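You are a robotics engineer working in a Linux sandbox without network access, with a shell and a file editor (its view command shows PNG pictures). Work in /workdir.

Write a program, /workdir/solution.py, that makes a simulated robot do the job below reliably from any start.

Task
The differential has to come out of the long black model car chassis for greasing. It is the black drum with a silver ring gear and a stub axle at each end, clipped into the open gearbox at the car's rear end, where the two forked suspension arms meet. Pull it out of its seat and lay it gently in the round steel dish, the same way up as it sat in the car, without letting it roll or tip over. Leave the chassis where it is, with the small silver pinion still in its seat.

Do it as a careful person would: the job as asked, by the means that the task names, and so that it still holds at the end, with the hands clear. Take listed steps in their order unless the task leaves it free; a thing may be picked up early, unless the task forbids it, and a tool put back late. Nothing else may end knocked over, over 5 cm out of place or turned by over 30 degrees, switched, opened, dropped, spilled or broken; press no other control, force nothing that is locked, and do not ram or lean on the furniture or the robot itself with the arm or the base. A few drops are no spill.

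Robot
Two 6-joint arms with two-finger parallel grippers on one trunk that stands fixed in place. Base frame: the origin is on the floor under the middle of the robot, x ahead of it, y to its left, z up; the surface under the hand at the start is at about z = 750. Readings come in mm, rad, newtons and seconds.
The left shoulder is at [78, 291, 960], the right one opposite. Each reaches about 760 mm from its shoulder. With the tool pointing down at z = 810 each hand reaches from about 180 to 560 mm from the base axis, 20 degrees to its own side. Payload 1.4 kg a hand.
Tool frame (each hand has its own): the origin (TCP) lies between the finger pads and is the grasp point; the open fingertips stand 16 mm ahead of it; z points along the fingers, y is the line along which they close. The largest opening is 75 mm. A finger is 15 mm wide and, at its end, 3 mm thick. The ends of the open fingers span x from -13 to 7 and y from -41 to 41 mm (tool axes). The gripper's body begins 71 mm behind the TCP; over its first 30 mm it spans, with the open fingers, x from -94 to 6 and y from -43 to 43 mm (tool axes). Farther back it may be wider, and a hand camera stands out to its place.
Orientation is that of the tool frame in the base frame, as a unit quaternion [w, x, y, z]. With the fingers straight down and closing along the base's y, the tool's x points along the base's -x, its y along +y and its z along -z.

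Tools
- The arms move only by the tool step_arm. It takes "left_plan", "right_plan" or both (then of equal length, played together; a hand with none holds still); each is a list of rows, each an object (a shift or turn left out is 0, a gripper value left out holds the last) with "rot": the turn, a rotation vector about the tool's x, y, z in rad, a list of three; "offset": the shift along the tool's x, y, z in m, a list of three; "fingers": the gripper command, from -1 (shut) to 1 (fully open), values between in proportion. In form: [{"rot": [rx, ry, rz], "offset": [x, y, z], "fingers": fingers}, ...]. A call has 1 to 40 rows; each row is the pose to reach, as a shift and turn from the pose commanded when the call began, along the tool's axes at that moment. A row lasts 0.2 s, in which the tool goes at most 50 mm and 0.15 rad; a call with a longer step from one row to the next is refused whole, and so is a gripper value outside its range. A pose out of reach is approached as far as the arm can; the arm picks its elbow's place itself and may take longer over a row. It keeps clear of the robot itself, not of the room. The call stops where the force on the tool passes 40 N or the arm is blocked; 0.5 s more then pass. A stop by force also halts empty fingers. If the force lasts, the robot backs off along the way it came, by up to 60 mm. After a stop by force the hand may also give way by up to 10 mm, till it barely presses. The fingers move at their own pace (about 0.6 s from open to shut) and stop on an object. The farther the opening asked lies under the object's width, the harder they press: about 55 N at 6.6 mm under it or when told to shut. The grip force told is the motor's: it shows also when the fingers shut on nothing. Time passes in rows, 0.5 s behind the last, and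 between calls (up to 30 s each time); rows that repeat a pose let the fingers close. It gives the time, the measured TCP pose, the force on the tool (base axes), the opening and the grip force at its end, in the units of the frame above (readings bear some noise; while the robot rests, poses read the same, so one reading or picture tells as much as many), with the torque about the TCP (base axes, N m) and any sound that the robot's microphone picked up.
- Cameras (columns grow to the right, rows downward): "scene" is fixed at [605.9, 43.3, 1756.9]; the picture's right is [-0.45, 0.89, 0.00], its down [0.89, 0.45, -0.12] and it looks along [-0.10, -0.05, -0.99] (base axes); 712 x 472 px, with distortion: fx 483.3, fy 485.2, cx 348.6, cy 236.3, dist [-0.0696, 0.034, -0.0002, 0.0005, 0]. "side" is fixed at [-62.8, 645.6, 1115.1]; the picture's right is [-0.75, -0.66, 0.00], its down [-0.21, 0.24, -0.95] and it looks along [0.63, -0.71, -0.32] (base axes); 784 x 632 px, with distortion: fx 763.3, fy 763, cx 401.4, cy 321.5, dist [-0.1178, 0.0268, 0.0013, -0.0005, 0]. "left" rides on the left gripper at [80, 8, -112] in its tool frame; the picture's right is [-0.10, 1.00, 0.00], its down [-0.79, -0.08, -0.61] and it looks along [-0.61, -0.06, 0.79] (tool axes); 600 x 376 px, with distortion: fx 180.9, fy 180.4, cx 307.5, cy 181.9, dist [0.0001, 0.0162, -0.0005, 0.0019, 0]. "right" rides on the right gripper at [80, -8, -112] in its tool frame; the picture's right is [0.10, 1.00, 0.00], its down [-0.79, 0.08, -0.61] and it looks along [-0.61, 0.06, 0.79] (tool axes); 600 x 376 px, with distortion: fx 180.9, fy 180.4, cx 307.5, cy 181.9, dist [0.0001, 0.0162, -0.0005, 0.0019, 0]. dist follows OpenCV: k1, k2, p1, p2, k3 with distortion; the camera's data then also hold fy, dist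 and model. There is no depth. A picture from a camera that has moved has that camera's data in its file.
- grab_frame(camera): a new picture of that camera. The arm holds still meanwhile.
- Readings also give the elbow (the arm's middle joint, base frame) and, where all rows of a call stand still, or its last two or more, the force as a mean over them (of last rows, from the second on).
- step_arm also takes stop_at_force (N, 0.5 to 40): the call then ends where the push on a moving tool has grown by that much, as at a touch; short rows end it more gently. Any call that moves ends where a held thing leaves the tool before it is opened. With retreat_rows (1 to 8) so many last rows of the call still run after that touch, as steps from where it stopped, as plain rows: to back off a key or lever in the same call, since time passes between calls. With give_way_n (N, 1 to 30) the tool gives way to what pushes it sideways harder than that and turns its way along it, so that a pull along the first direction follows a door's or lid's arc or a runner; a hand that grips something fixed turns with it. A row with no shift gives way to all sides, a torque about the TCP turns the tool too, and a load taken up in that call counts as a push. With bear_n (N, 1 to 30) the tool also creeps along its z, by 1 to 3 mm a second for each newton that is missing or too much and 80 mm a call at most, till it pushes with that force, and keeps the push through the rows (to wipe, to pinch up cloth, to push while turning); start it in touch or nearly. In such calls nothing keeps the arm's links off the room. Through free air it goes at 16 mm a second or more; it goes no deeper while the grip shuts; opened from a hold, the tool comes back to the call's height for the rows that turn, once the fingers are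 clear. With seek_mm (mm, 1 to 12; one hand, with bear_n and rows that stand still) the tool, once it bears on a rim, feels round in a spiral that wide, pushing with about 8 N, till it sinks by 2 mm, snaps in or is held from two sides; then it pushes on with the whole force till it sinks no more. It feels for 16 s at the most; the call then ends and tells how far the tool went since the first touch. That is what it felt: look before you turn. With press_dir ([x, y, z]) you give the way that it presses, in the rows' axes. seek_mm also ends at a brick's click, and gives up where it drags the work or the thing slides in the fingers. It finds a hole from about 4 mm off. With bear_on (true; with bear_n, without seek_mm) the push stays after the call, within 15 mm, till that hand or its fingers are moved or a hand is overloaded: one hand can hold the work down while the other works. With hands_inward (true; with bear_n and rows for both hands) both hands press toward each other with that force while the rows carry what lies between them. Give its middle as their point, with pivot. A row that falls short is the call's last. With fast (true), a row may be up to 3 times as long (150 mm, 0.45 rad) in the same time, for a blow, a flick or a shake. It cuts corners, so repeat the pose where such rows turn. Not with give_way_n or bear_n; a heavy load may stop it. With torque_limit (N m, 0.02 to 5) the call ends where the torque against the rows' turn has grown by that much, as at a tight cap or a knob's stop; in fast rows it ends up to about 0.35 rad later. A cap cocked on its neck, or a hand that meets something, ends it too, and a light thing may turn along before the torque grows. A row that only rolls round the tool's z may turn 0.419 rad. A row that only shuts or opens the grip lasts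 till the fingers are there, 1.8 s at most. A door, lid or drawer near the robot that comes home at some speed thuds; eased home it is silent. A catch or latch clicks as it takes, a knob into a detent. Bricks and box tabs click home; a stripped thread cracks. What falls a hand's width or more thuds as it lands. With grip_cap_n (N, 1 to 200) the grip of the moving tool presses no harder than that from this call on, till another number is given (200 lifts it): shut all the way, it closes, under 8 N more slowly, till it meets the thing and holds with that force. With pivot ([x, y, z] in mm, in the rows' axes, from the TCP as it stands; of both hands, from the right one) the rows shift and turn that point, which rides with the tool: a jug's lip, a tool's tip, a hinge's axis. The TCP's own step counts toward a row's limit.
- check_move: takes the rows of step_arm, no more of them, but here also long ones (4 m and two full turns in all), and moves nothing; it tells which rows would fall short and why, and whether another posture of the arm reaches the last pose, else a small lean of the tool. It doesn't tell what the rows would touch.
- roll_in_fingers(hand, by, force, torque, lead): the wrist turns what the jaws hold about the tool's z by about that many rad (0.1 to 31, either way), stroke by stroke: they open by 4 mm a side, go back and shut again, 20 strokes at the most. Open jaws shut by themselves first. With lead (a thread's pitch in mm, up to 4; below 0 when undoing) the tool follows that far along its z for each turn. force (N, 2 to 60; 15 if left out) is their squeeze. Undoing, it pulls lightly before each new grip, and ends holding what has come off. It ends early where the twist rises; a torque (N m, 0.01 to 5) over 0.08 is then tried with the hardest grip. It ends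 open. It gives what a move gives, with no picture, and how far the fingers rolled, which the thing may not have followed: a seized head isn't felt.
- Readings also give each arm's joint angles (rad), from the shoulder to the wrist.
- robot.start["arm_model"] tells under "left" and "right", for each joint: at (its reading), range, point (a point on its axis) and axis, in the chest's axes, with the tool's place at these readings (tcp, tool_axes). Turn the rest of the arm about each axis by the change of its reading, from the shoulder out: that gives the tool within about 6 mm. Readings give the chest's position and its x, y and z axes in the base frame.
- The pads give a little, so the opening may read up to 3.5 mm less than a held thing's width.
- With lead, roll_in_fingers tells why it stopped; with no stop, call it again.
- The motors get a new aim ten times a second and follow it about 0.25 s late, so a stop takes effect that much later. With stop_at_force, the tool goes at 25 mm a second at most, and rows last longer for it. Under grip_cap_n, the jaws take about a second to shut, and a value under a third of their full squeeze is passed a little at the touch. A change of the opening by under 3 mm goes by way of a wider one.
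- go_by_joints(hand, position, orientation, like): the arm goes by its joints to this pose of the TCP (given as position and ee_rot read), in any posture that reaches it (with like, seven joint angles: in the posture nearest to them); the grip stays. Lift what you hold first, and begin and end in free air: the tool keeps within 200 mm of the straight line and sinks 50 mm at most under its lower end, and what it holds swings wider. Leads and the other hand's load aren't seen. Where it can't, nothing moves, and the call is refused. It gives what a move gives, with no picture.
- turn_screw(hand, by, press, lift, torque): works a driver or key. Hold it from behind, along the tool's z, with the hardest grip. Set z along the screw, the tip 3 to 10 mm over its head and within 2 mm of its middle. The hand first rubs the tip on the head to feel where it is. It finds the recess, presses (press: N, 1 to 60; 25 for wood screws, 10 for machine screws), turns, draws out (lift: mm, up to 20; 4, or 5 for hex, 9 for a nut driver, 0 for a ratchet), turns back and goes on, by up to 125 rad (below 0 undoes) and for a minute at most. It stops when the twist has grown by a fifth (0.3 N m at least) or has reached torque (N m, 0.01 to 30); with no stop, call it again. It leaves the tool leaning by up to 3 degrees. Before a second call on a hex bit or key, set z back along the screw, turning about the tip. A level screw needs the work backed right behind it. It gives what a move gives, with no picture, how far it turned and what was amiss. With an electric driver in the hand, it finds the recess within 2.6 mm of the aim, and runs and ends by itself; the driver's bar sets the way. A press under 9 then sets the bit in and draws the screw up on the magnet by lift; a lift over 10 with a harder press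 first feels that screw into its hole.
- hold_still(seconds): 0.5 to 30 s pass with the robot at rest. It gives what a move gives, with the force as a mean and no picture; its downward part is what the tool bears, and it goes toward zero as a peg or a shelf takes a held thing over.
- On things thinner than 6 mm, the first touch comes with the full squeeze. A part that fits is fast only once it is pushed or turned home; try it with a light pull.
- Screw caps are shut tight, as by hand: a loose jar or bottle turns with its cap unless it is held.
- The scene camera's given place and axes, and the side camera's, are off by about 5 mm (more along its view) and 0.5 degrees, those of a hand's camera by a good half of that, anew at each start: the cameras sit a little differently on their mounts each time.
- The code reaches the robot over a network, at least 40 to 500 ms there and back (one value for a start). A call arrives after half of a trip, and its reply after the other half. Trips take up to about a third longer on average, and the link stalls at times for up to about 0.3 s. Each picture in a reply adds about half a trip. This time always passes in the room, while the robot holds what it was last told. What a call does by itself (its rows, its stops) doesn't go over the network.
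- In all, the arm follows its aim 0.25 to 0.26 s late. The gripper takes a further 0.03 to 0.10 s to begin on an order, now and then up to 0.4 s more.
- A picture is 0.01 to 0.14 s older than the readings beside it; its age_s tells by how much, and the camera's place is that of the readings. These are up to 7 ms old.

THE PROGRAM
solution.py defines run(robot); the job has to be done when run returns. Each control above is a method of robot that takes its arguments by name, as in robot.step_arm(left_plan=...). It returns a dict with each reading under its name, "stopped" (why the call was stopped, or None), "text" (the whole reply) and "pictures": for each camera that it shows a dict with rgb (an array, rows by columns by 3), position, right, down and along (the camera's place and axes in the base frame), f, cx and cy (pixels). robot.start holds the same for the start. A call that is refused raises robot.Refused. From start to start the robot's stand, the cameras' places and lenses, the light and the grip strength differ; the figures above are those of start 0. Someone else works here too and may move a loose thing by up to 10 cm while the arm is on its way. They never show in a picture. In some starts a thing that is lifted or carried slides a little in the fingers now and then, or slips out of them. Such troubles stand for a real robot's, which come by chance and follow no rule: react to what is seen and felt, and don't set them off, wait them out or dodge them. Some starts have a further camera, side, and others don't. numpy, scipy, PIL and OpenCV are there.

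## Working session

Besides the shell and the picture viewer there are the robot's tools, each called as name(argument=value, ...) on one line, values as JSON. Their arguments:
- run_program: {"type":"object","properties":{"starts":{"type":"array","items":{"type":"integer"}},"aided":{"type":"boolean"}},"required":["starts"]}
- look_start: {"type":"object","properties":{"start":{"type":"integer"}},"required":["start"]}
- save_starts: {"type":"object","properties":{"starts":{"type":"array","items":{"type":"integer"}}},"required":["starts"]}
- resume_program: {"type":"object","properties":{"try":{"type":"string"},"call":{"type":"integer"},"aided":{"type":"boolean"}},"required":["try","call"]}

Start 0 reads:
clock: 0.0
left_position: [291.1, 161.8, 976.4]
left_ee_rot: [-0.001, 0.001, 1.0, -0.004]
left_ft_force: [0.2, 0.8, 0.5]
left_ft_torque: [0.01, -0.03, -0.01]
left_finger_gap: 74.9
left_grip_force: 0.1
left_joint angles: [0.461, 0.133, 0.0, 1.698, 1.307, 1.562, 0.459]
left_elbow: [109.1, 276.0, 1222.3]
right_position: [322.5, -79.9, 945.0]
right_ee_rot: [-0.001, -0.002, 1.0, 0.004]
right_ft_force: [0.3, 1.7, 0.0]
right_ft_torque: [0.05, 0.0, -0.01]
right_finger_gap: 74.9
right_grip_force: 0.1
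right_joint angles: [0.62, 0.41, 0.0, 1.47, 1.26, 1.562, 0.616]
right_elbow: [162.0, -227.2, 1201.8]
chest position: [-0.1, -0.1, 960.0]
chest axes: [[1.0, 0.0, 0.0], [0.0, 1.0, 0.0], [0.0, 0.0, 1.0]]
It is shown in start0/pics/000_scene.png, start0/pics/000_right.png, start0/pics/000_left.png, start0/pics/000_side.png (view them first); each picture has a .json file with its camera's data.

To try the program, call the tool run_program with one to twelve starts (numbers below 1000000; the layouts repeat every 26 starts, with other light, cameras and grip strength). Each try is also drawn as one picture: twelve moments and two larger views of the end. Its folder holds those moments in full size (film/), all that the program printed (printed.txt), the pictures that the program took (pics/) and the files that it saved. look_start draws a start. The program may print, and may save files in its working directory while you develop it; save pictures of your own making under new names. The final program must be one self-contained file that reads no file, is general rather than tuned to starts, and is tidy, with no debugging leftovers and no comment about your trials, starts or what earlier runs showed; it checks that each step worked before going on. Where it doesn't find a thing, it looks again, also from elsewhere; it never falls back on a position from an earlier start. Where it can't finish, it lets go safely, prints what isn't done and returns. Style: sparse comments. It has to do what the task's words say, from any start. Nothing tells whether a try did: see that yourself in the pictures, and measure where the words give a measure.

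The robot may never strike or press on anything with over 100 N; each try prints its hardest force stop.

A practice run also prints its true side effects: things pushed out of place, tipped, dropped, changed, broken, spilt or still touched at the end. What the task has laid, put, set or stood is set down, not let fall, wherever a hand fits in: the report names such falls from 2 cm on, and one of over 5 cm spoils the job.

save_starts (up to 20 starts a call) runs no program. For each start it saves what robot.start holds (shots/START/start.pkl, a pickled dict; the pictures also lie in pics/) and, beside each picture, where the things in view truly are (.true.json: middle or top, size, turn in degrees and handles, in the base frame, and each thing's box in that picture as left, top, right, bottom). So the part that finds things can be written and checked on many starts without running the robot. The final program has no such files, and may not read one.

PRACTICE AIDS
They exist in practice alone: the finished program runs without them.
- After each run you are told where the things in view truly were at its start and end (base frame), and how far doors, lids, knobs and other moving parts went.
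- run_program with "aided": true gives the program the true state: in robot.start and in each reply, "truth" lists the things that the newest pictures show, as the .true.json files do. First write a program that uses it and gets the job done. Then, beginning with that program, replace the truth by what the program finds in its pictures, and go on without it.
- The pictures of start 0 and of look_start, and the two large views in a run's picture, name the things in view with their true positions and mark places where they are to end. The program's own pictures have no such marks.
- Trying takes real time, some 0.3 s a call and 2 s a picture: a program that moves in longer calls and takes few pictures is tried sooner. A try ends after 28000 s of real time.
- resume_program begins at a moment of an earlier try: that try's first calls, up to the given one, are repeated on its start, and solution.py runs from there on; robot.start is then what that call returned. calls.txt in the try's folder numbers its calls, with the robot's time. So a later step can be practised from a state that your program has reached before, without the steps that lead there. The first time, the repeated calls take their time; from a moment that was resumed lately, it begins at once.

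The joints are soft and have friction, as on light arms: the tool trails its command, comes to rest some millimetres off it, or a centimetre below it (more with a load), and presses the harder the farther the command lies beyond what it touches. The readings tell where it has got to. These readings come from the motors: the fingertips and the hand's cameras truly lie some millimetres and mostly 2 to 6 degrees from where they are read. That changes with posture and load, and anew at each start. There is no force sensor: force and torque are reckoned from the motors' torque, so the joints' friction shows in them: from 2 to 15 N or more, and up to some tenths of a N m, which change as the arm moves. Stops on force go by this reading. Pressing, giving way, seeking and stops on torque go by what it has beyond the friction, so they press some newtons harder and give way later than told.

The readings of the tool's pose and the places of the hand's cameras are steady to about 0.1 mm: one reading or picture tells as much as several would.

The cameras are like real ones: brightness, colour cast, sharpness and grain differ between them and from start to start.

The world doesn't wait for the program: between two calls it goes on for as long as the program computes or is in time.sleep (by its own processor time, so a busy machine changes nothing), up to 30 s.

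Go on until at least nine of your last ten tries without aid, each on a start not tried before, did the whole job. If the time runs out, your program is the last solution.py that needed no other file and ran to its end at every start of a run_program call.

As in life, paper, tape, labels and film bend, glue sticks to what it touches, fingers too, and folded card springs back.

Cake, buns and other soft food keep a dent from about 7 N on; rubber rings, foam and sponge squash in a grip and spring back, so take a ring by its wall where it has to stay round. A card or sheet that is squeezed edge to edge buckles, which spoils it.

```bash
cd /workdir; ls -laR . | head -50; for f in start0/pics/*.json; do echo $f; cat $f; echo; done; nproc; free -g; python3 -V; pip list 2>/dev/null
```

```text
.:
total 16
drwxr-xr-x  4 agent agent 4096 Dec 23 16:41 .
drwxr-xr-x 22 root  root  4096 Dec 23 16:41 ..
drwxr-xr-x  2 agent agent 4096 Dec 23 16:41 pics
drwxr-xr-x  3 agent agent 4096 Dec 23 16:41 start0

./pics:
total 8
drwxr-xr-x 2 agent agent 4096 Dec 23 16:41 .
drwxr-xr-x 4 agent agent 4096 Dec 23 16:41 ..

./start0:
total 12
drwxr-xr-x 3 agent agent 4096 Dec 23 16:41 .
drwxr-xr-x 4 agent agent 4096 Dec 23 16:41 ..
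drwxr-xr-x 2 agent agent 4096 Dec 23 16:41 pics

./start0/pics:
total 1536
drwxr-xr-x 2 agent agent   4096 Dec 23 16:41 .
drwxr-xr-x 3 agent agent   4096 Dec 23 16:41 ..
-rw-r--r-- 1 agent agent    274 Jan  1  1970 000_left.json
-rw-r--r-- 1 agent agent 282317 Jan  1  1970 000_left.png
-rw-r--r-- 1 agent agent    274 Jan  1  1970 000_right.json
-rw-r--r-- 1 agent agent 281881 Jan  1  1970 000_right.png
-rw-r--r-- 1 agent agent    271 Jan  1  1970 000_scene.json
-rw-r--r-- 1 agent agent 457366 Jan  1  1970 000_scene.png
-rw-r--r-- 1 agent agent    274 Jan  1  1970 000_side.json
-rw-r--r-- 1 agent agent 520744 Jan  1  1970 000_side.png
start0/pics/000_left.json
{"position": [211.6, 170.4, 1088.4], "right": [0.1014, 0.9948, -0.0105], "down": [0.7882, -0.0739, 0.611], "along": [0.607, -0.0702, -0.7915], "f": 180.9, "cx": 307.5, "cy": 181.9, "fy": 180.4, "dist": [0.0001, 0.0162, -0.0005, 0.0019, 0], "model": "radial", "age_s": 0.045}
start0/pics/000_right.json
{"position": [241.9, -89.4, 1057.3], "right": [-0.0979, 0.9951, 0.0082], "down": [0.7888, 0.0726, 0.6103], "along": [0.6068, 0.0662, -0.7921], "f": 180.9, "cx": 307.5, "cy": 181.9, "fy": 180.4, "dist": [0.0001, 0.0162, -0.0005, 0.0019, 0], "model": "radial", "age_s": 0.038}
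start0/pics/000_scene.json
{"position": [605.9, 43.3, 1756.9], "right": [-0.449, 0.8935, 0.0], "down": [0.8875, 0.446, -0.1161], "along": [-0.1038, -0.0521, -0.9932], "f": 483.3, "cx": 348.6, "cy": 236.3, "fy": 485.2, "dist": [-0.0696, 0.034, -0.0002, 0.0005, 0], "model": "radial", "age_s": 0.044}
start0/pics/000_side.json
{"position": [-62.8, 645.6, 1115.1], "right": [-0.75, -0.6614, 0.0], "down": [-0.2147, 0.2434, -0.9459], "along": [0.6256, -0.7094, -0.3245], "f": 763.3, "cx": 401.4, "cy": 321.5, "fy": 763.0, "dist": [-0.1178, 0.0268, 0.0013, -0.0005, 0], "model": "radial", "age_s": 0.047}
2
               total        used        free      shared  buff/cache   available
Mem:               3           0           3           0           0           3
Swap:              0           0           0
Python 3.13.15
```

View /workdir/start0/pics/000_scene.png

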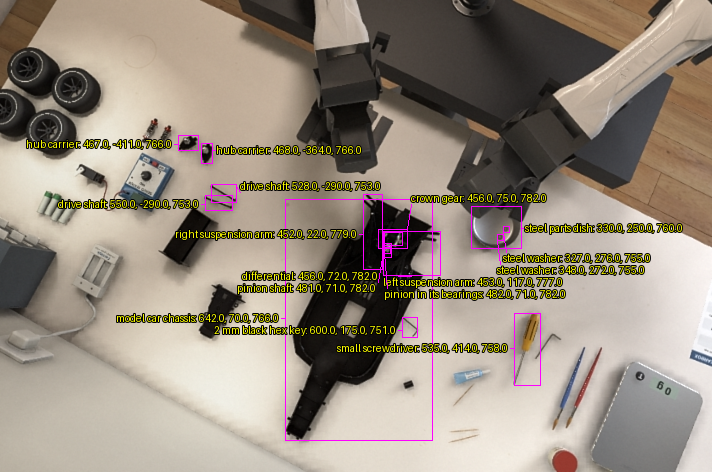

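View /workdir/start0/pics/000_right.png

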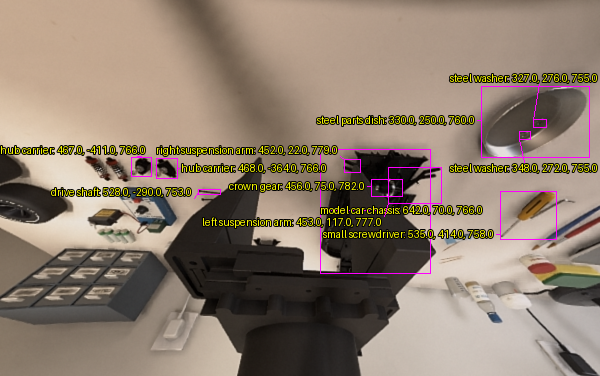

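View /workdir/start0/pics/000_left.png

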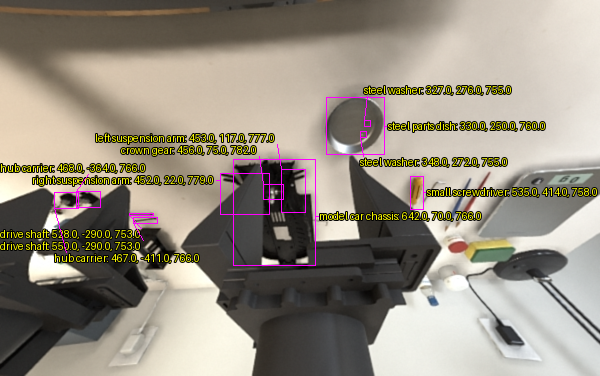

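View /workdir/start0/pics/000_side.png

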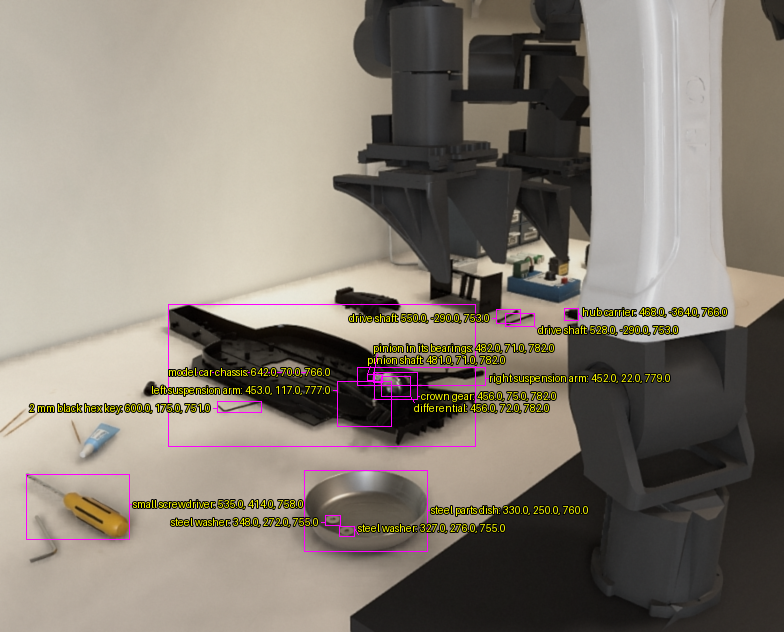

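save_starts(starts=[0,1,2,3,4,5,6,7,8,9,10,11,12])

```text
shots/0: start.pkl, pics/000_scene.true.json, pics/000_right.true.json, pics/000_left.true.json, pics/000_side.true.json
shots/1: start.pkl, pics/000_scene.true.json, pics/000_right.true.json, pics/000_left.true.json, pics/000_side.true.json
shots/2: start.pkl, pics/000_scene.true.json, pics/000_right.true.json, pics/000_left.true.json, pics/000_side.true.json
shots/3: start.pkl, pics/000_scene.true.json, pics/000_right.true.json, pics/000_left.true.json, pics/000_side.true.json
shots/4: start.pkl, pics/000_scene.true.json, pics/000_right.true.json, pics/000_left.true.json, pics/000_side.true.json
shots/5: start.pkl, pics/000_scene.true.json, pics/000_right.true.json, pics/000_left.true.json, pics/000_side.true.json
shots/6: start.pkl, pics/000_scene.true.json, pics/000_right.true.json, pics/000_left.true.json, pics/000_side.true.json
shots/7: start.pkl, pics/000_scene.true.json, pics/000_right.true.json, pics/000_left.true.json, pics/000_side.true.json
shots/8: start.pkl, pics/000_scene.true.json, pics/000_right.true.json, pics/000_left.true.json, pics/000_side.true.json
shots/9: start.pkl, pics/000_scene.true.json, pics/000_right.true.json, pics/000_left.true.json, pics/000_side.true.json
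shots/10: start.pkl, pics/000_scene.true.json, pics/000_right.true.json, pics/000_left.true.json, pics/000_side.true.json
shots/11: start.pkl, pics/000_scene.true.json, pics/000_right.true.json, pics/000_left.true.json, pics/000_side.true.json
shots/12: start.pkl, pics/000_scene.true.json, pics/000_right.true.json, pics/000_left.true.json, pics/000_side.true.json
```

```bash
cd /workdir; ls -R shots/0; cat shots/0/pics/000_scene.true.json; echo; python3 -c "
import pickle
s=pickle.load(open('shots/0/start.pkl','rb'))
for k,v in s.items():
    if k=='pictures':
        for c,p in v.items(): print(c,{a:(b if a!='rgb' else b.shape) for a,b in p.items()})
    else: print(k,repr(v))
"; python3 -c "import numpy,scipy,cv2,PIL;print(numpy.__version__,scipy.__version__,cv2.__version__,PIL.__version__)"; python3 -c "import matplotlib" ; python3 -c "import torch"; python3 -c "import sklearn"; which gcc
```

```text
shots/0:
pics
start.pkl

shots/0/pics:
000_left.json
000_left.png
000_left.true.json
000_right.json
000_right.png
000_right.true.json
000_scene.json
000_scene.png
000_scene.true.json
000_side.json
000_side.png
000_side.true.json
{"time_s": 0.0, "things": [{"name": "model car chassis", "centre": [642.0, 70.0, 766.0], "size": [185.0, 508.0, 32.0], "yaw": -90.0, "tilt": 0, "foot_top_z": [750.0, 782.0], "box": [285, 199, 432, 440]}, {"name": "steel parts dish", "centre": [330.0, 250.0, 760.0], "size": [104.0, 101.0, 21.0], "yaw": -90.0, "tilt": 0, "foot_top_z": [750.0, 771.0], "box": [471, 206, 521, 248]}, {"name": "right suspension arm", "centre": [452.0, 22.0, 779.0], "handles": [[408.0, -13.0, 786.0]], "moves": "turns", "axis": [-1.0, -0.04, -0.02], "pivot": [468.0, 49.0, 769.0], "now": -0.0, "shut_open": [0.0, 22.0], "box": [363, 194, 382, 269]}, {"name": "steel washer",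 "centre": [327.0, 276.0, 755.0], "size": [11.0, 13.0, 1.0], "yaw": -50.0, "tilt": 0, "foot_top_z": [754.0, 755.0], "box": [503, 226, 509, 232]}, {"name": "steel washer", "centre": [348.0, 272.0, 755.0], "size": [11.0, 13.0, 1.0], "yaw": -90.0, "tilt": 0, "foot_top_z": [754.0, 755.0], "box": [497, 234, 503, 240]}, {"name": "differential", "centre": [456.0, 72.0, 782.0], "size": [36.0, 12.0, 12.0], "yaw": -90.0, "tilt": 0, "foot_top_z": [776.0, 788.0], "box": [384, 232, 402, 245]}, {"name": "crown gear", "centre": [456.0, 75.0, 782.0], "handles": [[456.0, 72.0, 794.0]], "moves": "turns", "axis": [0.0, -1.0, 0.0], "pivot": [456.0, 72.0, 782.0], "now": -0.0, "shut_open": [0.0, 360.0], "box": [378, 229, 407, 248]}, {"name": "left suspension arm", "centre": [453.0, 117.0, 777.0], "handles": [[414.0, 150.0, 782.0]], "moves": "turns", "axis": [1.0, -0.09, 0.03], "pivot": [468.0, 95.0, 769.0], "now": -0.0, "shut_open": [0.0, 22.0], "box": [383, 231, 440, 275]}, {"name": "pinion shaft", "centre": [481.0, 71.0, 782.0], "moves": "turns", "axis": [1.0, 0.0, 0.0], "pivot": [497.0, 71.0, 782.0], "now": -0.0, "shut_open": [0.0, 360.0], "box": [382, 243, 391, 257]}, {"name": "pinion in its bearings", "centre": [482.0, 71.0, 782.0], "size": [11.0, 9.0, 11.0], "yaw": -90.0, "tilt": 0, "foot_top_z": [776.0, 788.0], "box": [384, 247, 390, 253]}, {"name": "drive shaft", "centre": [528.0, -290.0, 753.0], "size": [64.0, 10.0, 6.0], "yaw": -94.0, "tilt": 0, "foot_top_z": [750.0, 756.0], "box": [211, 184, 236, 202]}, {"name": "drive shaft", "centre": [550.0, -290.0, 753.0], "size": [64.0, 10.0, 6.0], "yaw": -84.0, "tilt": 0, "foot_top_z": [750.0, 756.0], "box": [205, 195, 232, 210]}, {"name": "hub carrier", "centre": [468.0, -364.0, 766.0], "size": [20.0, 46.0, 33.0], "yaw": -70.0, "tilt": 0, "foot_top_z":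 [750.0, 783.0], "box": [201, 143, 212, 163]}, {"name": "2 mm black hex key", "centre": [600.0, 175.0, 751.0], "size": [53.0, 18.0, 2.0], "yaw": -102.0, "tilt": 0, "foot_top_z": [750.0, 752.0], "box": [402, 317, 417, 337]}, {"name": "small screwdriver", "centre": [535.0, 414.0, 758.0], "size": [148.0, 19.0, 17.0], "yaw": 7.0, "tilt": 0, "foot_top_z": [750.0, 767.0], "box": [514, 313, 540, 385]}, {"name": "hub carrier", "centre": [467.0, -411.0, 766.0], "size": [20.0, 46.0, 33.0], "yaw": -120.0, "tilt": 0, "foot_top_z": [750.0, 783.0], "box": [178, 135, 198, 150]}]}
stopped None
text 'clock: 0.0\nleft_position: [291.1, 161.8, 976.4]\nleft_ee_rot: [-0.001, 0.001, 1.0, -0.004]\nleft_ft_force: [0.2, 0.8, 0.5]\nleft_ft_torque: [0.01, -0.03, -0.01]\nleft_finger_gap: 74.9\nleft_grip_force: 0.1\nleft_joint angles: [0.461, 0.133, 0.0, 1.698, 1.307, 1.562, 0.459]\nleft_elbow: [109.1, 276.0, 1222.3]\nright_position: [322.5, -79.9, 945.0]\nright_ee_rot: [-0.001, -0.002, 1.0, 0.004]\nright_ft_force: [0.3, 1.7, 0.0]\nright_ft_torque: [0.05, 0.0, -0.01]\nright_finger_gap: 74.9\nright_grip_force: 0.1\nright_joint angles: [0.62, 0.41, 0.0, 1.47, 1.26, 1.562, 0.616]\nright_elbow: [162.0, -227.2, 1201.8]\nchest position: [-0.1, -0.1, 960.0]\nchest axes: [[1.0, 0.0, 0.0], [0.0, 1.0, 0.0], [0.0, 0.0, 1.0]]'
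clock 0.0
left_position [291.1, 161.8, 976.4]
left_ee_rot [-0.001, 0.001, 1.0, -0.004]
left_ft_force [0.2, 0.8, 0.5]
left_ft_torque [0.01, -0.03, -0.01]
left_finger_gap 74.9
left_grip_force 0.1
left_joint angles [0.461, 0.133, 0.0, 1.698, 1.307, 1.562, 0.459]
left_elbow [109.1, 276.0, 1222.3]
right_position [322.5, -79.9, 945.0]
right_ee_rot [-0.001, -0.002, 1.0, 0.004]
right_ft_force [0.3, 1.7, 0.0]
right_ft_torque [0.05, 0.0, -0.01]
right_finger_gap 74.9
right_grip_force 0.1
right_joint angles [0.62, 0.41, 0.0, 1.47, 1.26, 1.562, 0.616]
right_elbow [162.0, -227.2, 1201.8]
chest position [-0.1, -0.1, 960.0]
chest axes [[1.0, 0.0, 0.0], [0.0, 1.0, 0.0], [0.0, 0.0, 1.0]]
scene {'position': array([ 605.9,   43.3, 1756.9]), 'right': array([-0.449 ,  0.8935,  0.    ]), 'down': array([ 0.8875,  0.446 , -0.1161]), 'along': array([-0.1038, -0.0521, -0.9932]), 'f': 483.3, 'cx': 348.6, 'cy': 236.3, 'fy': 485.2, 'dist': array([-0.0696,  0.034 , -0.0002,  0.0005,  0.    ]), 'model': 'radial', 'age_s': 0.044, 'rgb': (472, 712, 3)}
right {'position': array([ 241.9,  -89.4, 1057.3]), 'right': array([-0.0979,  0.9951,  0.0082]), 'down': array([0.7888, 0.0726, 0.6103]), 'along': array([ 0.6068,  0.0662, -0.7921]), 'f': 180.9, 'cx': 307.5, 'cy': 181.9, 'fy': 180.4, 'dist': array([ 0.0001,  0.0162, -0.0005,  0.0019,  0.    ]), 'model': 'radial', 'age_s': 0.038, 'rgb': (376, 600, 3)}
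left {'position': array([ 211.6,  170.4, 1088.4]), 'right': array([ 0.1014,  0.9948, -0.0105]), 'down': array([ 0.7882, -0.0739,  0.611 ]), 'along': array([ 0.607 , -0.0702, -0.7915]), 'f': 180.9, 'cx': 307.5, 'cy': 181.9, 'fy': 180.4, 'dist': array([ 0.0001,  0.0162, -0.0005,  0.0019,  0.    ]), 'model': 'radial', 'age_s': 0.045, 'rgb': (376, 600, 3)}
side {'position': array([ -62.8,  645.6, 1115.1]), 'right': array([-0.75  , -0.6614,  0.    ]), 'down': array([-0.2147,  0.2434, -0.9459]), 'along': array([ 0.6256, -0.7094, -0.3245]), 'f': 763.3, 'cx': 401.4, 'cy': 321.5, 'fy': 763.0, 'dist': array([-0.1178,  0.0268,  0.0013, -0.0005,  0.    ]), 'model': 'radial', 'age_s': 0.047, 'rgb': (632, 784, 3)}
arm_model {'left': {'at': [0.46112, 0.13247, 0.0, 1.69873, 1.30795, 1.5619, 0.4592], 'range': [[-2.58309, 3.01942], [-1.53589, 2.05949], [0.0, 0.0], [0.03491, 3.05433], [-1.53589, 1.53589], [0.03491, 3.10669], [-2.05949, 2.05949]], 'point': [[60.0, 300.0, -40.9], [77.9, 291.1, 0.0], [77.9, 291.1, 0.0], [109.1, 275.6, 261.7], [335.0, 163.4, 256.6], [370.5, 145.7, 182.7], [335.1, 163.0, 147.3]], 'axis': [[0.0, 0.0, -1.0], [0.4449, 0.8956, 0.0], [0.0, 0.0, 0.0], [0.4449, 0.8956, 0.0], [0.4449, 0.8956, 0.0], [0.8956, -0.4449, 0.0026], [0.0017, 0.0092, 1.0]], 'slides': [False, False, False, False, False, False, False], 'tcp': [290.9, 161.9, 16.4], 'tool_axes': [[-1.0, 0.0018, 0.0017], [0.0018, 1.0, -0.0092], [-0.0017, -0.0092, -1.0]]}, 'right': {'at': [0.61959, 0.40963, 0.0, 1.46904, 1.25943, 1.56224, 0.6168], 'range': [[-2.58309, 3.01942], [-1.53589, 2.05949], [0.0, 0.0], [0.03491, 3.05433], [-1.53589, 1.53589], [0.03491, 3.10669], [-2.05949, 2.05949]], 'point': [[60.0, -300.0, -40.9], [76.3, -288.4, 0.0], [76.3, -288.4, 0.0], [161.9, -227.3, 242.2], [366.7, -81.2, 225.1], [399.1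, -58.1, 151.3], [366.9, -80.7, 115.8]], 'axis': [[0.0, 0.0, 1.0], [-0.5807, 0.8141, 0.0], [0.0, 0.0, 0.0], [-0.5807, 0.8141, 0.0], [-0.5807, 0.8141, 0.0], [-0.8141, -0.5807, -0.0035], [-0.0021, 0.009, -1.0]], 'slides': [False, False, False, False, False, False, False], 'tcp': [322.6, -79.7, -15.1], 'tool_axes': [[-1.0, -0.0029, 0.0021], [-0.0028, 1.0, 0.009], [-0.0021, 0.009, -1.0]]}}
2.3.5 1.16.1 4.12.0 12.3.0Traceback (most recent call last):
  File "<string>", line 1, in <module>
    import matplotlib
ModuleNotFoundError: No module named 'matplotlib'
Traceback (most recent call last):
  File "<string>", line 1, in <module>
    import torch
ModuleNotFoundError: No module named 'torch'
Traceback (most recent call last):
  File "<string>", line 1, in <module>
    import sklearn
ModuleNotFoundError: No module named 'sklearn'
which: no gcc in (/usr/local/sbin:/usr/local/bin:/usr/sbin:/usr/bin:/sbin:/bin)
```

```bash
cd /workdir; mkdir -p dev; cat > dev/common.py <<'E'
import pickle, json, glob, numpy as np, cv2
from PIL import Image
def load(i): return pickle.load(open(f'/workdir/shots/{i}/start.pkl','rb'))
def truth(i):
    d={}
    for f in sorted(glob.glob(f'/workdir/shots/{i}/pics/*.true.json')):
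        for t in json.load(open(f))['things']:
            d.setdefault((t['name'],tuple(t['centre'])),t)
    return list(d.values())
def get(ts,n): return [t for t in ts if t['name']==n]
def sheet(ims,cols,name):
    h=max(i.shape[0] for i in ims); w=max(i.shape[1] for i in ims)
    rows=(len(ims)+cols-1)//cols
    S=np.zeros((rows*h,cols*w,3),np.uint8)
    for k,i in enumerate(ims):
        if i.ndim==2: i=np.dstack([i]*3)
        S[k//cols*h:k//cols*h+i.shape[0],k%cols*w:k%cols*w+i.shape[1]]=i
    Image.fromarray(S).save(name)
E
cd dev; python3 -c "
from common import *
ims=[]
for i in range(13):
    s=load(i); ts=truth(i)
    print(i,[k for k in ('scene','side','left','right') if k in s], s['left_position'],s['right_position'],s['chest position'],s['scene']['position'],s['scene']['rgb'].shape,s['left']['f'],s['left']['rgb'].shape)
    for n in ('model car chassis','differential','crown gear','steel parts dish','steel washer','pinion in its bearings'):
        for t in get(ts,n): print('    ',n,t['centre'],t.get('size'),t.get('yaw'),t.get('axis'))
    ims.append(s['scene']['rgb'])
sheet(ims[:6],2,'a.png');sheet(ims[6:12],2,'b.png')
"
```

```text
Traceback (most recent call last):
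  File "<string>", line 6, in <module>
    print(i,[k for k in ('scene','side','left','right') if k in s], s['left_position'],s['right_position'],s['chest position'],s['scene']['position'],s['scene']['rgb'].shape,s['left']['f'],s['left']['rgb'].shape)
                                                                                                                               ~^^^^^^^^^
KeyError: 'scene'
```

View /workdir/dev/a.png

```text
The path /workdir/dev/a.png does not exist. Please provide a valid path.
```

View /workdir/dev/b.png

```text
The path /workdir/dev/b.png does not exist. Please provide a valid path.
```

```bash
cd /workdir/dev; python3 -c "
from common import *
ims=[]
for i in range(13):
    s=load(i); ts=truth(i); P=s['pictures']
    print(i,list(P), s['left_position'],s['right_position'],s['chest position'],P['scene']['position'],P['scene']['rgb'].shape,P['left']['f'],P['left']['rgb'].shape)
    for n in ('model car chassis','differential','crown gear','steel parts dish','steel washer','pinion in its bearings'):
        for t in get(ts,n): print('    ',n,t['centre'],t.get('size'),t.get('yaw'),t.get('axis'))
    ims.append(P['scene']['rgb'])
sheet(ims[:6],2,'a.png');sheet(ims[6:12],2,'b.png')
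"
```

```text
0 ['scene', 'right', 'left', 'side'] [291.1, 161.8, 976.4] [322.5, -79.9, 945.0] [-0.1, -0.1, 960.0] [ 605.9   43.3 1756.9] (472, 712, 3) 180.9 (376, 600, 3)
     model car chassis [642.0, 70.0, 766.0] [185.0, 508.0, 32.0] -90.0 None
     differential [456.0, 72.0, 782.0] [36.0, 12.0, 12.0] -90.0 None
     crown gear [456.0, 75.0, 782.0] None None [0.0, -1.0, 0.0]
     steel parts dish [330.0, 250.0, 760.0] [104.0, 101.0, 21.0] -90.0 None
     steel washer [327.0, 276.0, 755.0] [11.0, 13.0, 1.0] -50.0 None
     steel washer [348.0, 272.0, 755.0] [11.0, 13.0, 1.0] -90.0 None
     pinion in its bearings [482.0, 71.0, 782.0] [11.0, 9.0, 11.0] -90.0 None
1 ['scene', 'right', 'left', 'side'] [290.5, 164.4, 1024.9] [255.7, -91.6, 1016.4] [-0.0, -0.1, 960.0] [ 776.    66.4 1725.2] (472, 712, 3) 180.9 (376, 600, 3)
     model car chassis [592.0, 20.0, 766.0] [185.0, 508.0, 32.0] -90.0 None
     differential [406.0, 22.0, 782.0] [36.0, 12.0, 12.0] -90.0 None
     crown gear [406.0, 25.0, 782.0] None None [0.0, -1.0, 0.0]
     steel parts dish [280.0, 200.0, 760.0] [104.0, 101.0, 21.0] -90.0 None
     steel washer [298.0, 222.0, 755.0] [11.0, 13.0, 1.0] -90.0 None
     steel washer [277.0, 226.0, 755.0] [11.0, 13.0, 1.0] -50.0 None
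     pinion in its bearings [432.0, 21.0, 782.0] [11.0, 9.0, 11.0] -90.0 None
2 ['scene', 'right', 'left', 'side'] [294.5, 156.7, 1008.5] [258.6, -84.1, 987.8] [0.1, 0.2, 959.9] [ 578.2  229.1 1756.4] (472, 712, 3) 180.9 (376, 600, 3)
     model car chassis [642.0, 20.0, 766.0] [185.0, 508.0, 32.0] -90.0 None
     differential [456.0, 22.0, 782.0] [36.0, 12.0, 12.0] -90.0 None
     crown gear [456.0, 25.0, 782.0] None None [0.0, -1.0, 0.0]
     steel parts dish [330.0, 200.0, 760.0] [104.0, 101.0, 21.0] -90.0 None
     steel washer [327.0, 226.0, 755.0] [11.0, 13.0, 1.0] -50.0 None
     steel washer [348.0, 222.0, 755.0] [11.0, 13.0, 1.0] -90.0 None
     pinion in its bearings [482.0, 21.0, 782.0] [11.0, 9.0, 11.0] -90.0 None
3 ['scene', 'right', 'left', 'side'] [350.4, 181.2, 944.3] [268.6, -50.9, 944.8] [-0.1, 0.3, 960.0] [ 674.5  384.9 1715.5] (472, 712, 3) 180.9 (376, 600, 3)
     model car chassis [642.0, 70.0, 766.0] [185.0, 508.0, 32.0] -90.0 None
     differential [456.0, 72.0, 782.0] [36.0, 12.0, 12.0] -90.0 None
     crown gear [456.0, 75.0, 782.0] None None [0.0, -1.0, 0.0]
     steel parts dish [330.0, 250.0, 760.0] [104.0, 101.0, 21.0] -90.0 None
     steel washer [348.0, 272.0, 755.0] [11.0, 13.0, 1.0] -90.0 None
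     steel washer [327.0, 276.0, 755.0] [11.0, 13.0, 1.0] -50.0 None
     pinion in its bearings [482.0, 71.0, 782.0] [11.0, 9.0, 11.0] -90.0 None
4 ['scene', 'right', 'left', 'side'] [295.4, 155.5, 1024.7] [321.2, -87.8, 944.9] [0.1, -0.2, 960.0] [ 185.2   63.2 2077.6] (472, 712, 3) 180.9 (376, 600, 3)
     model car chassis [592.0, 20.0, 766.0] [185.0, 508.0, 32.0] -90.0 None
     differential [406.0, 22.0, 782.0] [36.0, 12.0, 12.0] -90.0 None
     crown gear [406.0, 25.0, 782.0] None None [0.0, -1.0, 0.0]
     steel parts dish [280.0, 200.0, 760.0] [104.0, 101.0, 21.0] -90.0 None
     steel washer [298.0, 222.0, 755.0] [11.0, 13.0, 1.0] -90.0 None
     steel washer [277.0, 226.0, 755.0] [11.0, 13.0, 1.0] -50.0 None
     pinion in its bearings [432.0, 21.0, 782.0] [11.0, 9.0, 11.0] -90.0 None
5 ['scene', 'right', 'left', 'side'] [341.1, 196.0, 944.5] [315.8, -105.4, 944.6] [-0.1, -0.1, 960.1] [ 346.6  -71.3 2091. ] (472, 712, 3) 180.9 (376, 600, 3)
     model car chassis [642.0, 20.0, 766.0] [185.0, 508.0, 32.0] -90.0 None
     differential [456.0, 22.0, 782.0] [36.0, 12.0, 12.0] -90.0 None
     crown gear [456.0, 25.0, 782.0] None None [0.0, -1.0, 0.0]
     steel parts dish [330.0, 200.0, 760.0] [104.0, 101.0, 21.0] -90.0 None
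     steel washer [348.0, 222.0, 755.0] [11.0, 13.0, 1.0] -90.0 None
     steel washer [327.0, 226.0, 755.0] [11.0, 13.0, 1.0] -50.0 None
     pinion in its bearings [482.0, 21.0, 782.0] [11.0, 9.0, 11.0] -90.0 None
6 ['scene', 'right', 'left', 'side'] [320.4, 230.2, 943.7] [315.3, -105.0, 944.7] [0.1, 0.1, 959.8] [ 538.5  -63.6 1741.2] (472, 712, 3) 180.9 (376, 600, 3)
     model car chassis [642.0, 70.0, 766.0] [185.0, 508.0, 32.0] -90.0 None
     differential [456.0, 72.0, 782.0] [36.0, 12.0, 12.0] -90.0 None
     crown gear [456.0, 75.0, 782.0] None None [0.0, -1.0, 0.0]
     steel parts dish [330.0, 250.0, 760.0] [104.0, 101.0, 21.0] -90.0 None
     steel washer [327.0, 276.0, 755.0] [11.0, 13.0, 1.0] -50.0 None
     steel washer [348.0, 272.0, 755.0] [11.0, 13.0, 1.0] -90.0 None
     pinion in its bearings [482.0, 71.0, 782.0] [11.0, 9.0, 11.0] -90.0 None
7 ['scene', 'right', 'left', 'side'] [310.6, 118.6, 944.6] [320.2, -93.9, 976.9] [0.1, -0.0, 960.0] [ 191.4  -26.1 1701.5] (472, 712, 3) 180.9 (376, 600, 3)
     model car chassis [592.0, 20.0, 766.0] [185.0, 508.0, 32.0] -90.0 None
     differential [406.0, 22.0, 782.0] [36.0, 12.0, 12.0] -90.0 None
     crown gear [406.0, 25.0, 782.0] None None [0.0, -1.0, 0.0]
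     steel parts dish [280.0, 200.0, 760.0] [104.0, 101.0, 21.0] -90.0 None
     steel washer [298.0, 222.0, 755.0] [11.0, 13.0, 1.0] -90.0 None
     steel washer [277.0, 226.0, 755.0] [11.0, 13.0, 1.0] -50.0 None
     pinion in its bearings [432.0, 21.0, 782.0] [11.0, 9.0, 11.0] -90.0 None
8 ['scene', 'right', 'left', 'side'] [353.5, 175.3, 944.7] [316.5, -102.2, 944.9] [0.1, 0.0, 959.8] [ 567.2 -215.6 1716.6] (472, 712, 3) 180.9 (376, 600, 3)
     model car chassis [642.0, 20.0, 766.0] [185.0, 508.0, 32.0] -90.0 None
     differential [456.0, 22.0, 782.0] [36.0, 12.0, 12.0] -90.0 None
     crown gear [456.0, 25.0, 782.0] None None [0.0, -1.0, 0.0]
     steel parts dish [330.0, 200.0, 760.0] [104.0, 101.0, 21.0] -90.0 None
     steel washer [348.0, 222.0, 755.0] [11.0, 13.0, 1.0] -90.0 None
     steel washer [327.0, 226.0, 755.0] [11.0, 13.0, 1.0] -50.0 None
     pinion in its bearings [482.0, 21.0, 782.0] [11.0, 9.0, 11.0] -90.0 None
9 ['scene', 'right', 'left', 'side'] [358.9, 231.8, 944.0] [267.3, -50.3, 945.0] [-0.1, 0.0, 960.2] [ 186.5   69.6 2055.7] (472, 712, 3) 180.9 (376, 600, 3)
     model car chassis [642.0, 70.0, 766.0] [185.0, 508.0, 32.0] -90.0 None
     differential [456.0, 72.0, 782.0] [36.0, 12.0, 12.0] -90.0 None
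     crown gear [456.0, 75.0, 782.0] None None [0.0, -1.0, 0.0]
     steel parts dish [330.0, 250.0, 760.0] [104.0, 101.0, 21.0] -90.0 None
     steel washer [348.0, 272.0, 755.0] [11.0, 13.0, 1.0] -90.0 None
     steel washer [327.0, 276.0, 755.0] [11.0, 13.0, 1.0] -50.0 None
     pinion in its bearings [482.0, 71.0, 782.0] [11.0, 9.0, 11.0] -90.0 None
10 ['scene', 'right', 'left', 'side'] [255.1, 94.6, 1017.5] [318.5, -101.9, 944.4] [0.4, -0.0, 959.9] [ 690.8 -141.4 1718.1] (472, 712, 3) 180.9 (376, 600, 3)
     model car chassis [592.0, 20.0, 766.0] [185.0, 508.0, 32.0] -90.0 None
     differential [406.0, 22.0, 782.0] [36.0, 12.0, 12.0] -90.0 None
     crown gear [406.0, 25.0, 782.0] None None [0.0, -1.0, 0.0]
     steel parts dish [280.0, 200.0, 760.0] [104.0, 101.0, 21.0] -90.0 None
     steel washer [277.0, 226.0, 755.0] [11.0, 13.0, 1.0] -50.0 None
     steel washer [298.0, 222.0, 755.0] [11.0, 13.0, 1.0] -90.0 None
     pinion in its bearings [432.0, 21.0, 782.0] [11.0, 9.0, 11.0] -90.0 None
11 ['scene', 'right', 'left', 'side'] [308.0, 125.9, 979.8] [314.1, -111.7, 984.3] [-0.2, -0.1, 959.9] [ 745.4  253.6 1722.5] (472, 712, 3) 180.9 (376, 600, 3)
     model car chassis [642.0, 20.0, 766.0] [185.0, 508.0, 32.0] -90.0 None
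     differential [456.0, 22.0, 782.0] [36.0, 12.0, 12.0] -90.0 None
     crown gear [456.0, 25.0, 782.0] None None [0.0, -1.0, 0.0]
     steel parts dish [330.0, 200.0, 760.0] [104.0, 101.0, 21.0] -90.0 None
     steel washer [327.0, 226.0, 755.0] [11.0, 13.0, 1.0] -50.0 None
     steel washer [348.0, 222.0, 755.0] [11.0, 13.0, 1.0] -90.0 None
     pinion in its bearings [482.0, 21.0, 782.0] [11.0, 9.0, 11.0] -90.0 None
12 ['scene', 'right', 'left', 'side'] [248.1, 108.2, 1019.3] [318.2, -104.3, 944.6] [-0.0, -0.1, 959.9] [ 778.1  -46.4 1711.6] (472, 712, 3) 180.9 (376, 600, 3)
     model car chassis [592.0, 20.0, 766.0] [185.0, 508.0, 32.0] -90.0 None
     differential [406.0, 22.0, 782.0] [36.0, 12.0, 12.0] -90.0 None
     crown gear [406.0, 25.0, 782.0] None None [0.0, -1.0, 0.0]
     steel parts dish [280.0, 200.0, 760.0] [104.0, 101.0, 21.0] -90.0 None
     steel washer [277.0, 226.0, 755.0] [11.0, 13.0, 1.0] -50.0 None
     steel washer [298.0, 222.0, 755.0] [11.0, 13.0, 1.0] -90.0 None
     pinion in its bearings [432.0, 21.0, 782.0] [11.0, 9.0, 11.0] -90.0 None
```

View /workdir/dev/a.png

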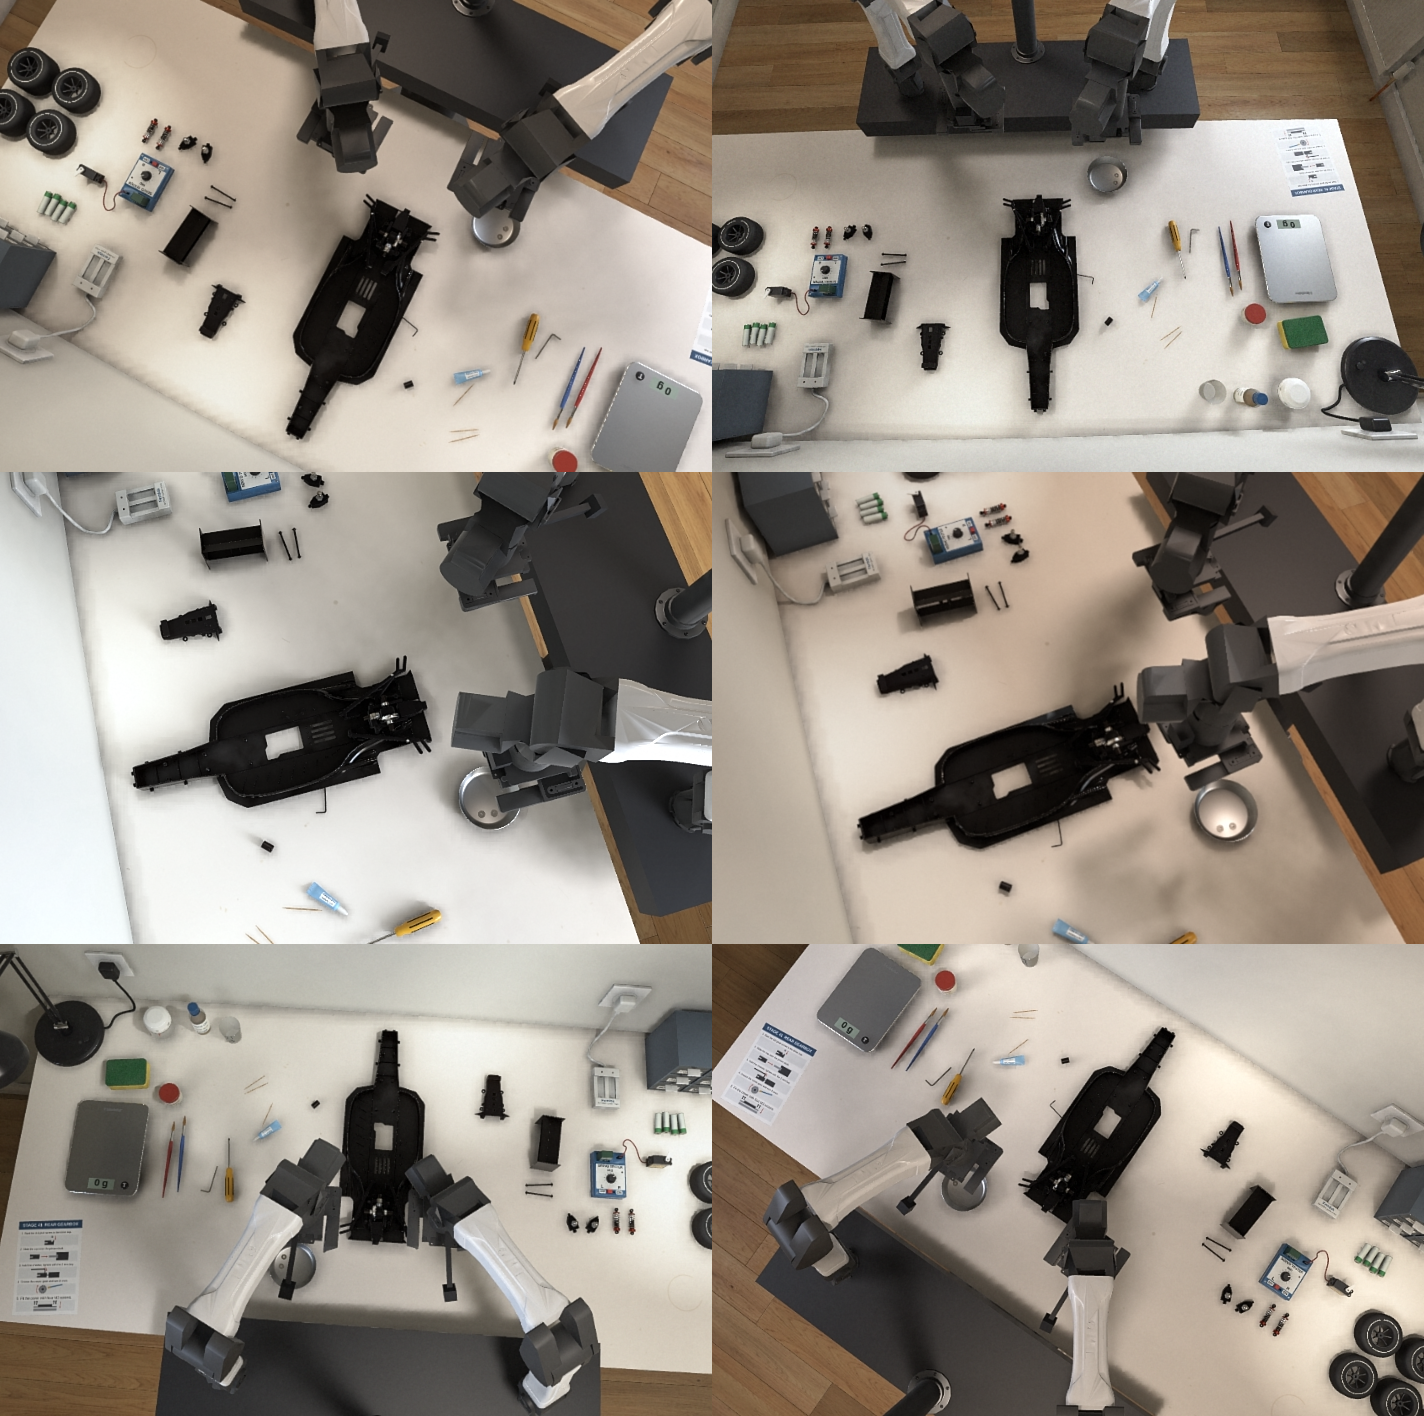

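View /workdir/dev/b.png

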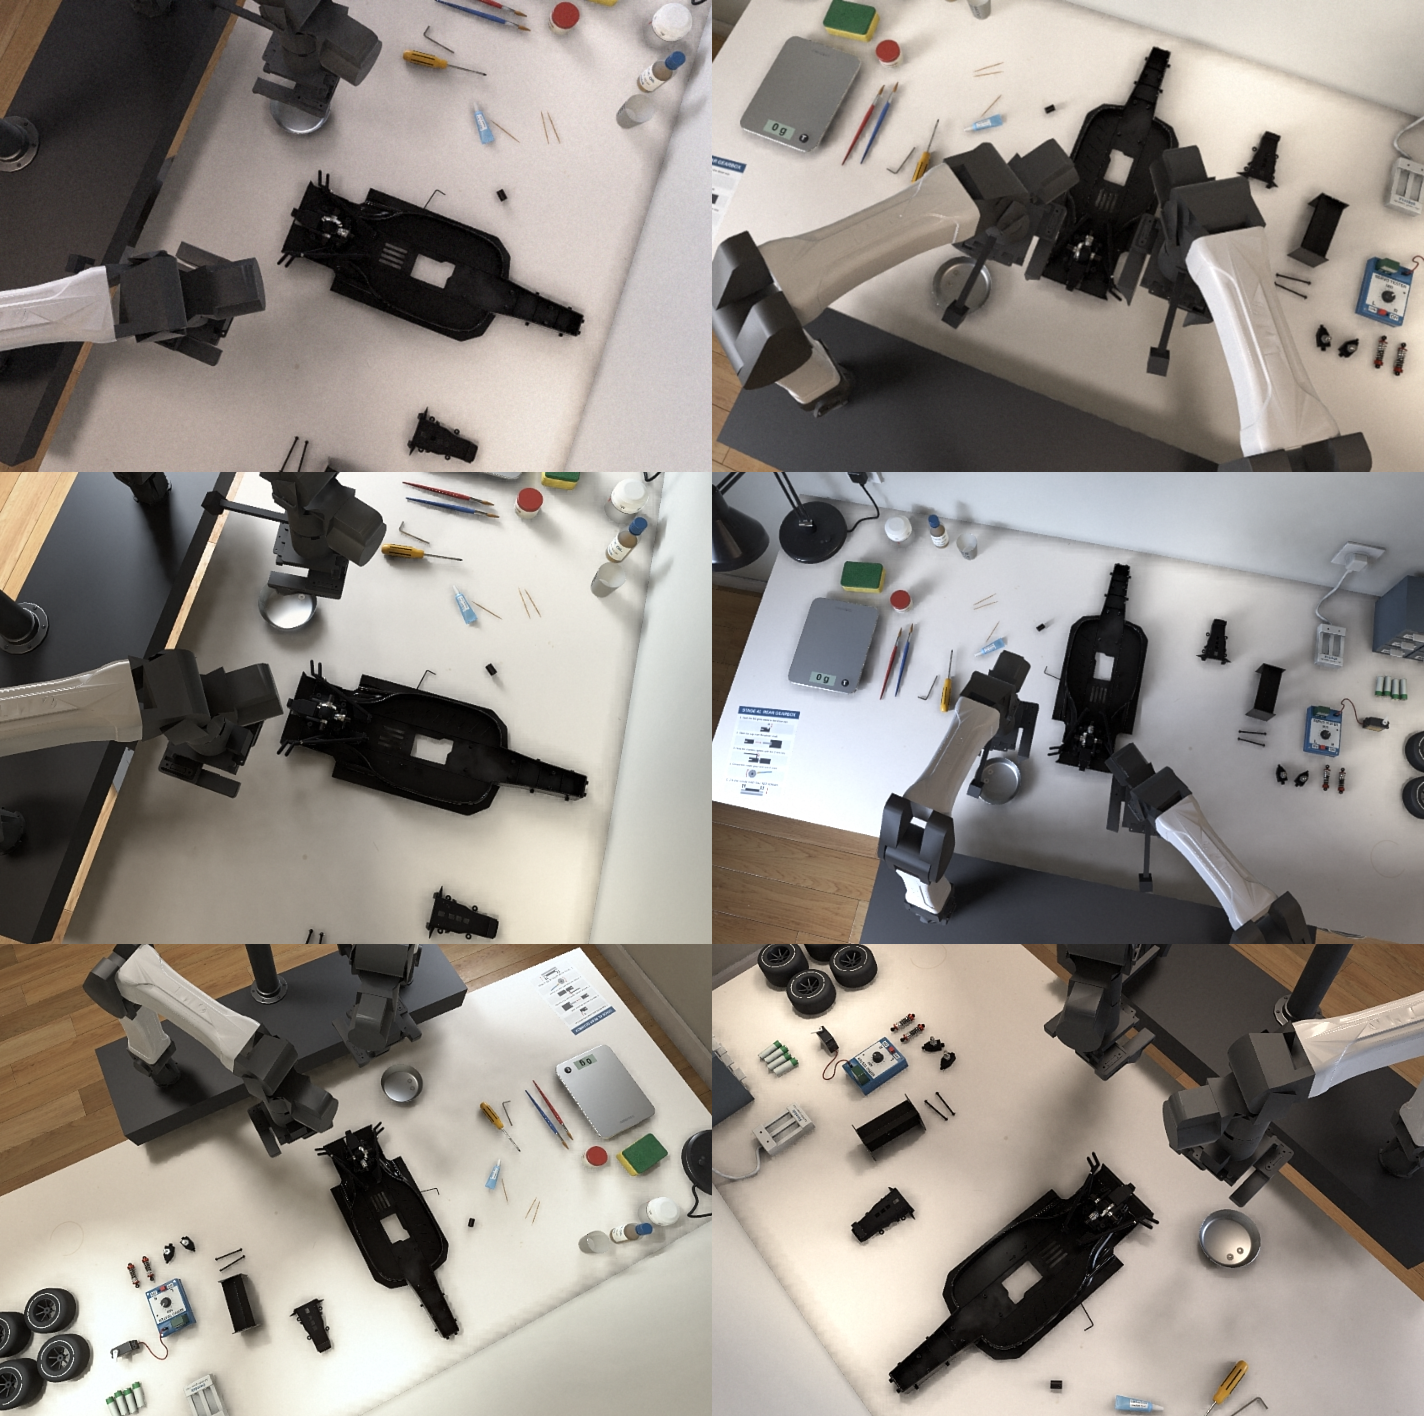

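```bash
cd /workdir/dev; cat >> common.py <<'E'
def project(c,P):
    P=np.atleast_2d(np.asarray(P,float))-np.asarray(c['position'])
    z=P@np.asarray(c['along']); x=P@np.asarray(c['right'])/z; y=P@np.asarray(c['down'])/z
    k1,k2,p1,p2,k3=c['dist']; r=x*x+y*y; g=1+k1*r+k2*r*r+k3*r**3
    xd=x*g+2*p1*x*y+p2*(r+2*x*x); yd=y*g+p1*(r+2*y*y)+2*p2*x*y
    return np.stack([c['f']*xd+c['cx'],c['fy']*yd+c['cy']],-1)
def crop(im,uv,r,k,gamma=0.55):
    M=np.array([[k,0,(r-uv[0])*k],[0,k,(r-uv[1])*k]],float)
    o=cv2.warpAffine(im,M,(int(2*r*k),int(2*r*k)),flags=cv2.INTER_CUBIC)
    return (255*(o/255.)**gamma).astype(np.uint8)
E
python3 -c "
from common import *
ims=[]
for i in range(12):
    s=load(i); ts=truth(i); P=s['pictures']
    d=get(ts,'differential')[0]['centre']
    c=P['side']; uv=project(c,d)[0]
    print(i,c['position'],c['f'],np.linalg.norm(c['position']-d))
    ims.append(crop(c['rgb'],uv,50,4.5))
sheet(ims,4,'a.png')
"
```

```text
0 [ -62.8  645.6 1115.1] 763.3 842.096199967676
1 [ 161.9 -635.1 1222.2] 651.8 827.7326017501064
2 [  26.3 -939.1 1269.1] 770.6 1160.0093577208763
3 [ -57.3  605.  1249. ] 739.8 875.0170798333024
4 [ 168.5 -686.2 1060.2] 637.8 797.0876551546888
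5 [ 319.2  814.  1258. ] 770.6 934.1061181685943
6 [ 571.9  878.1 1219.6] 750.4 924.512725710144
7 [   3.7  721.3 1129. ] 770.6 878.2225116677436
8 [ 148.5 -636.9 1136.6] 671.8 808.9787512660638
9 [ 628.8 -674.8 1181.9] 617.3 864.5750921695582
10 [ 121.3 -666.5 1059.3] 656.5 794.972722802487
11 [ 108.9 -995.  1233.9] 770.6 1165.75341303382
```

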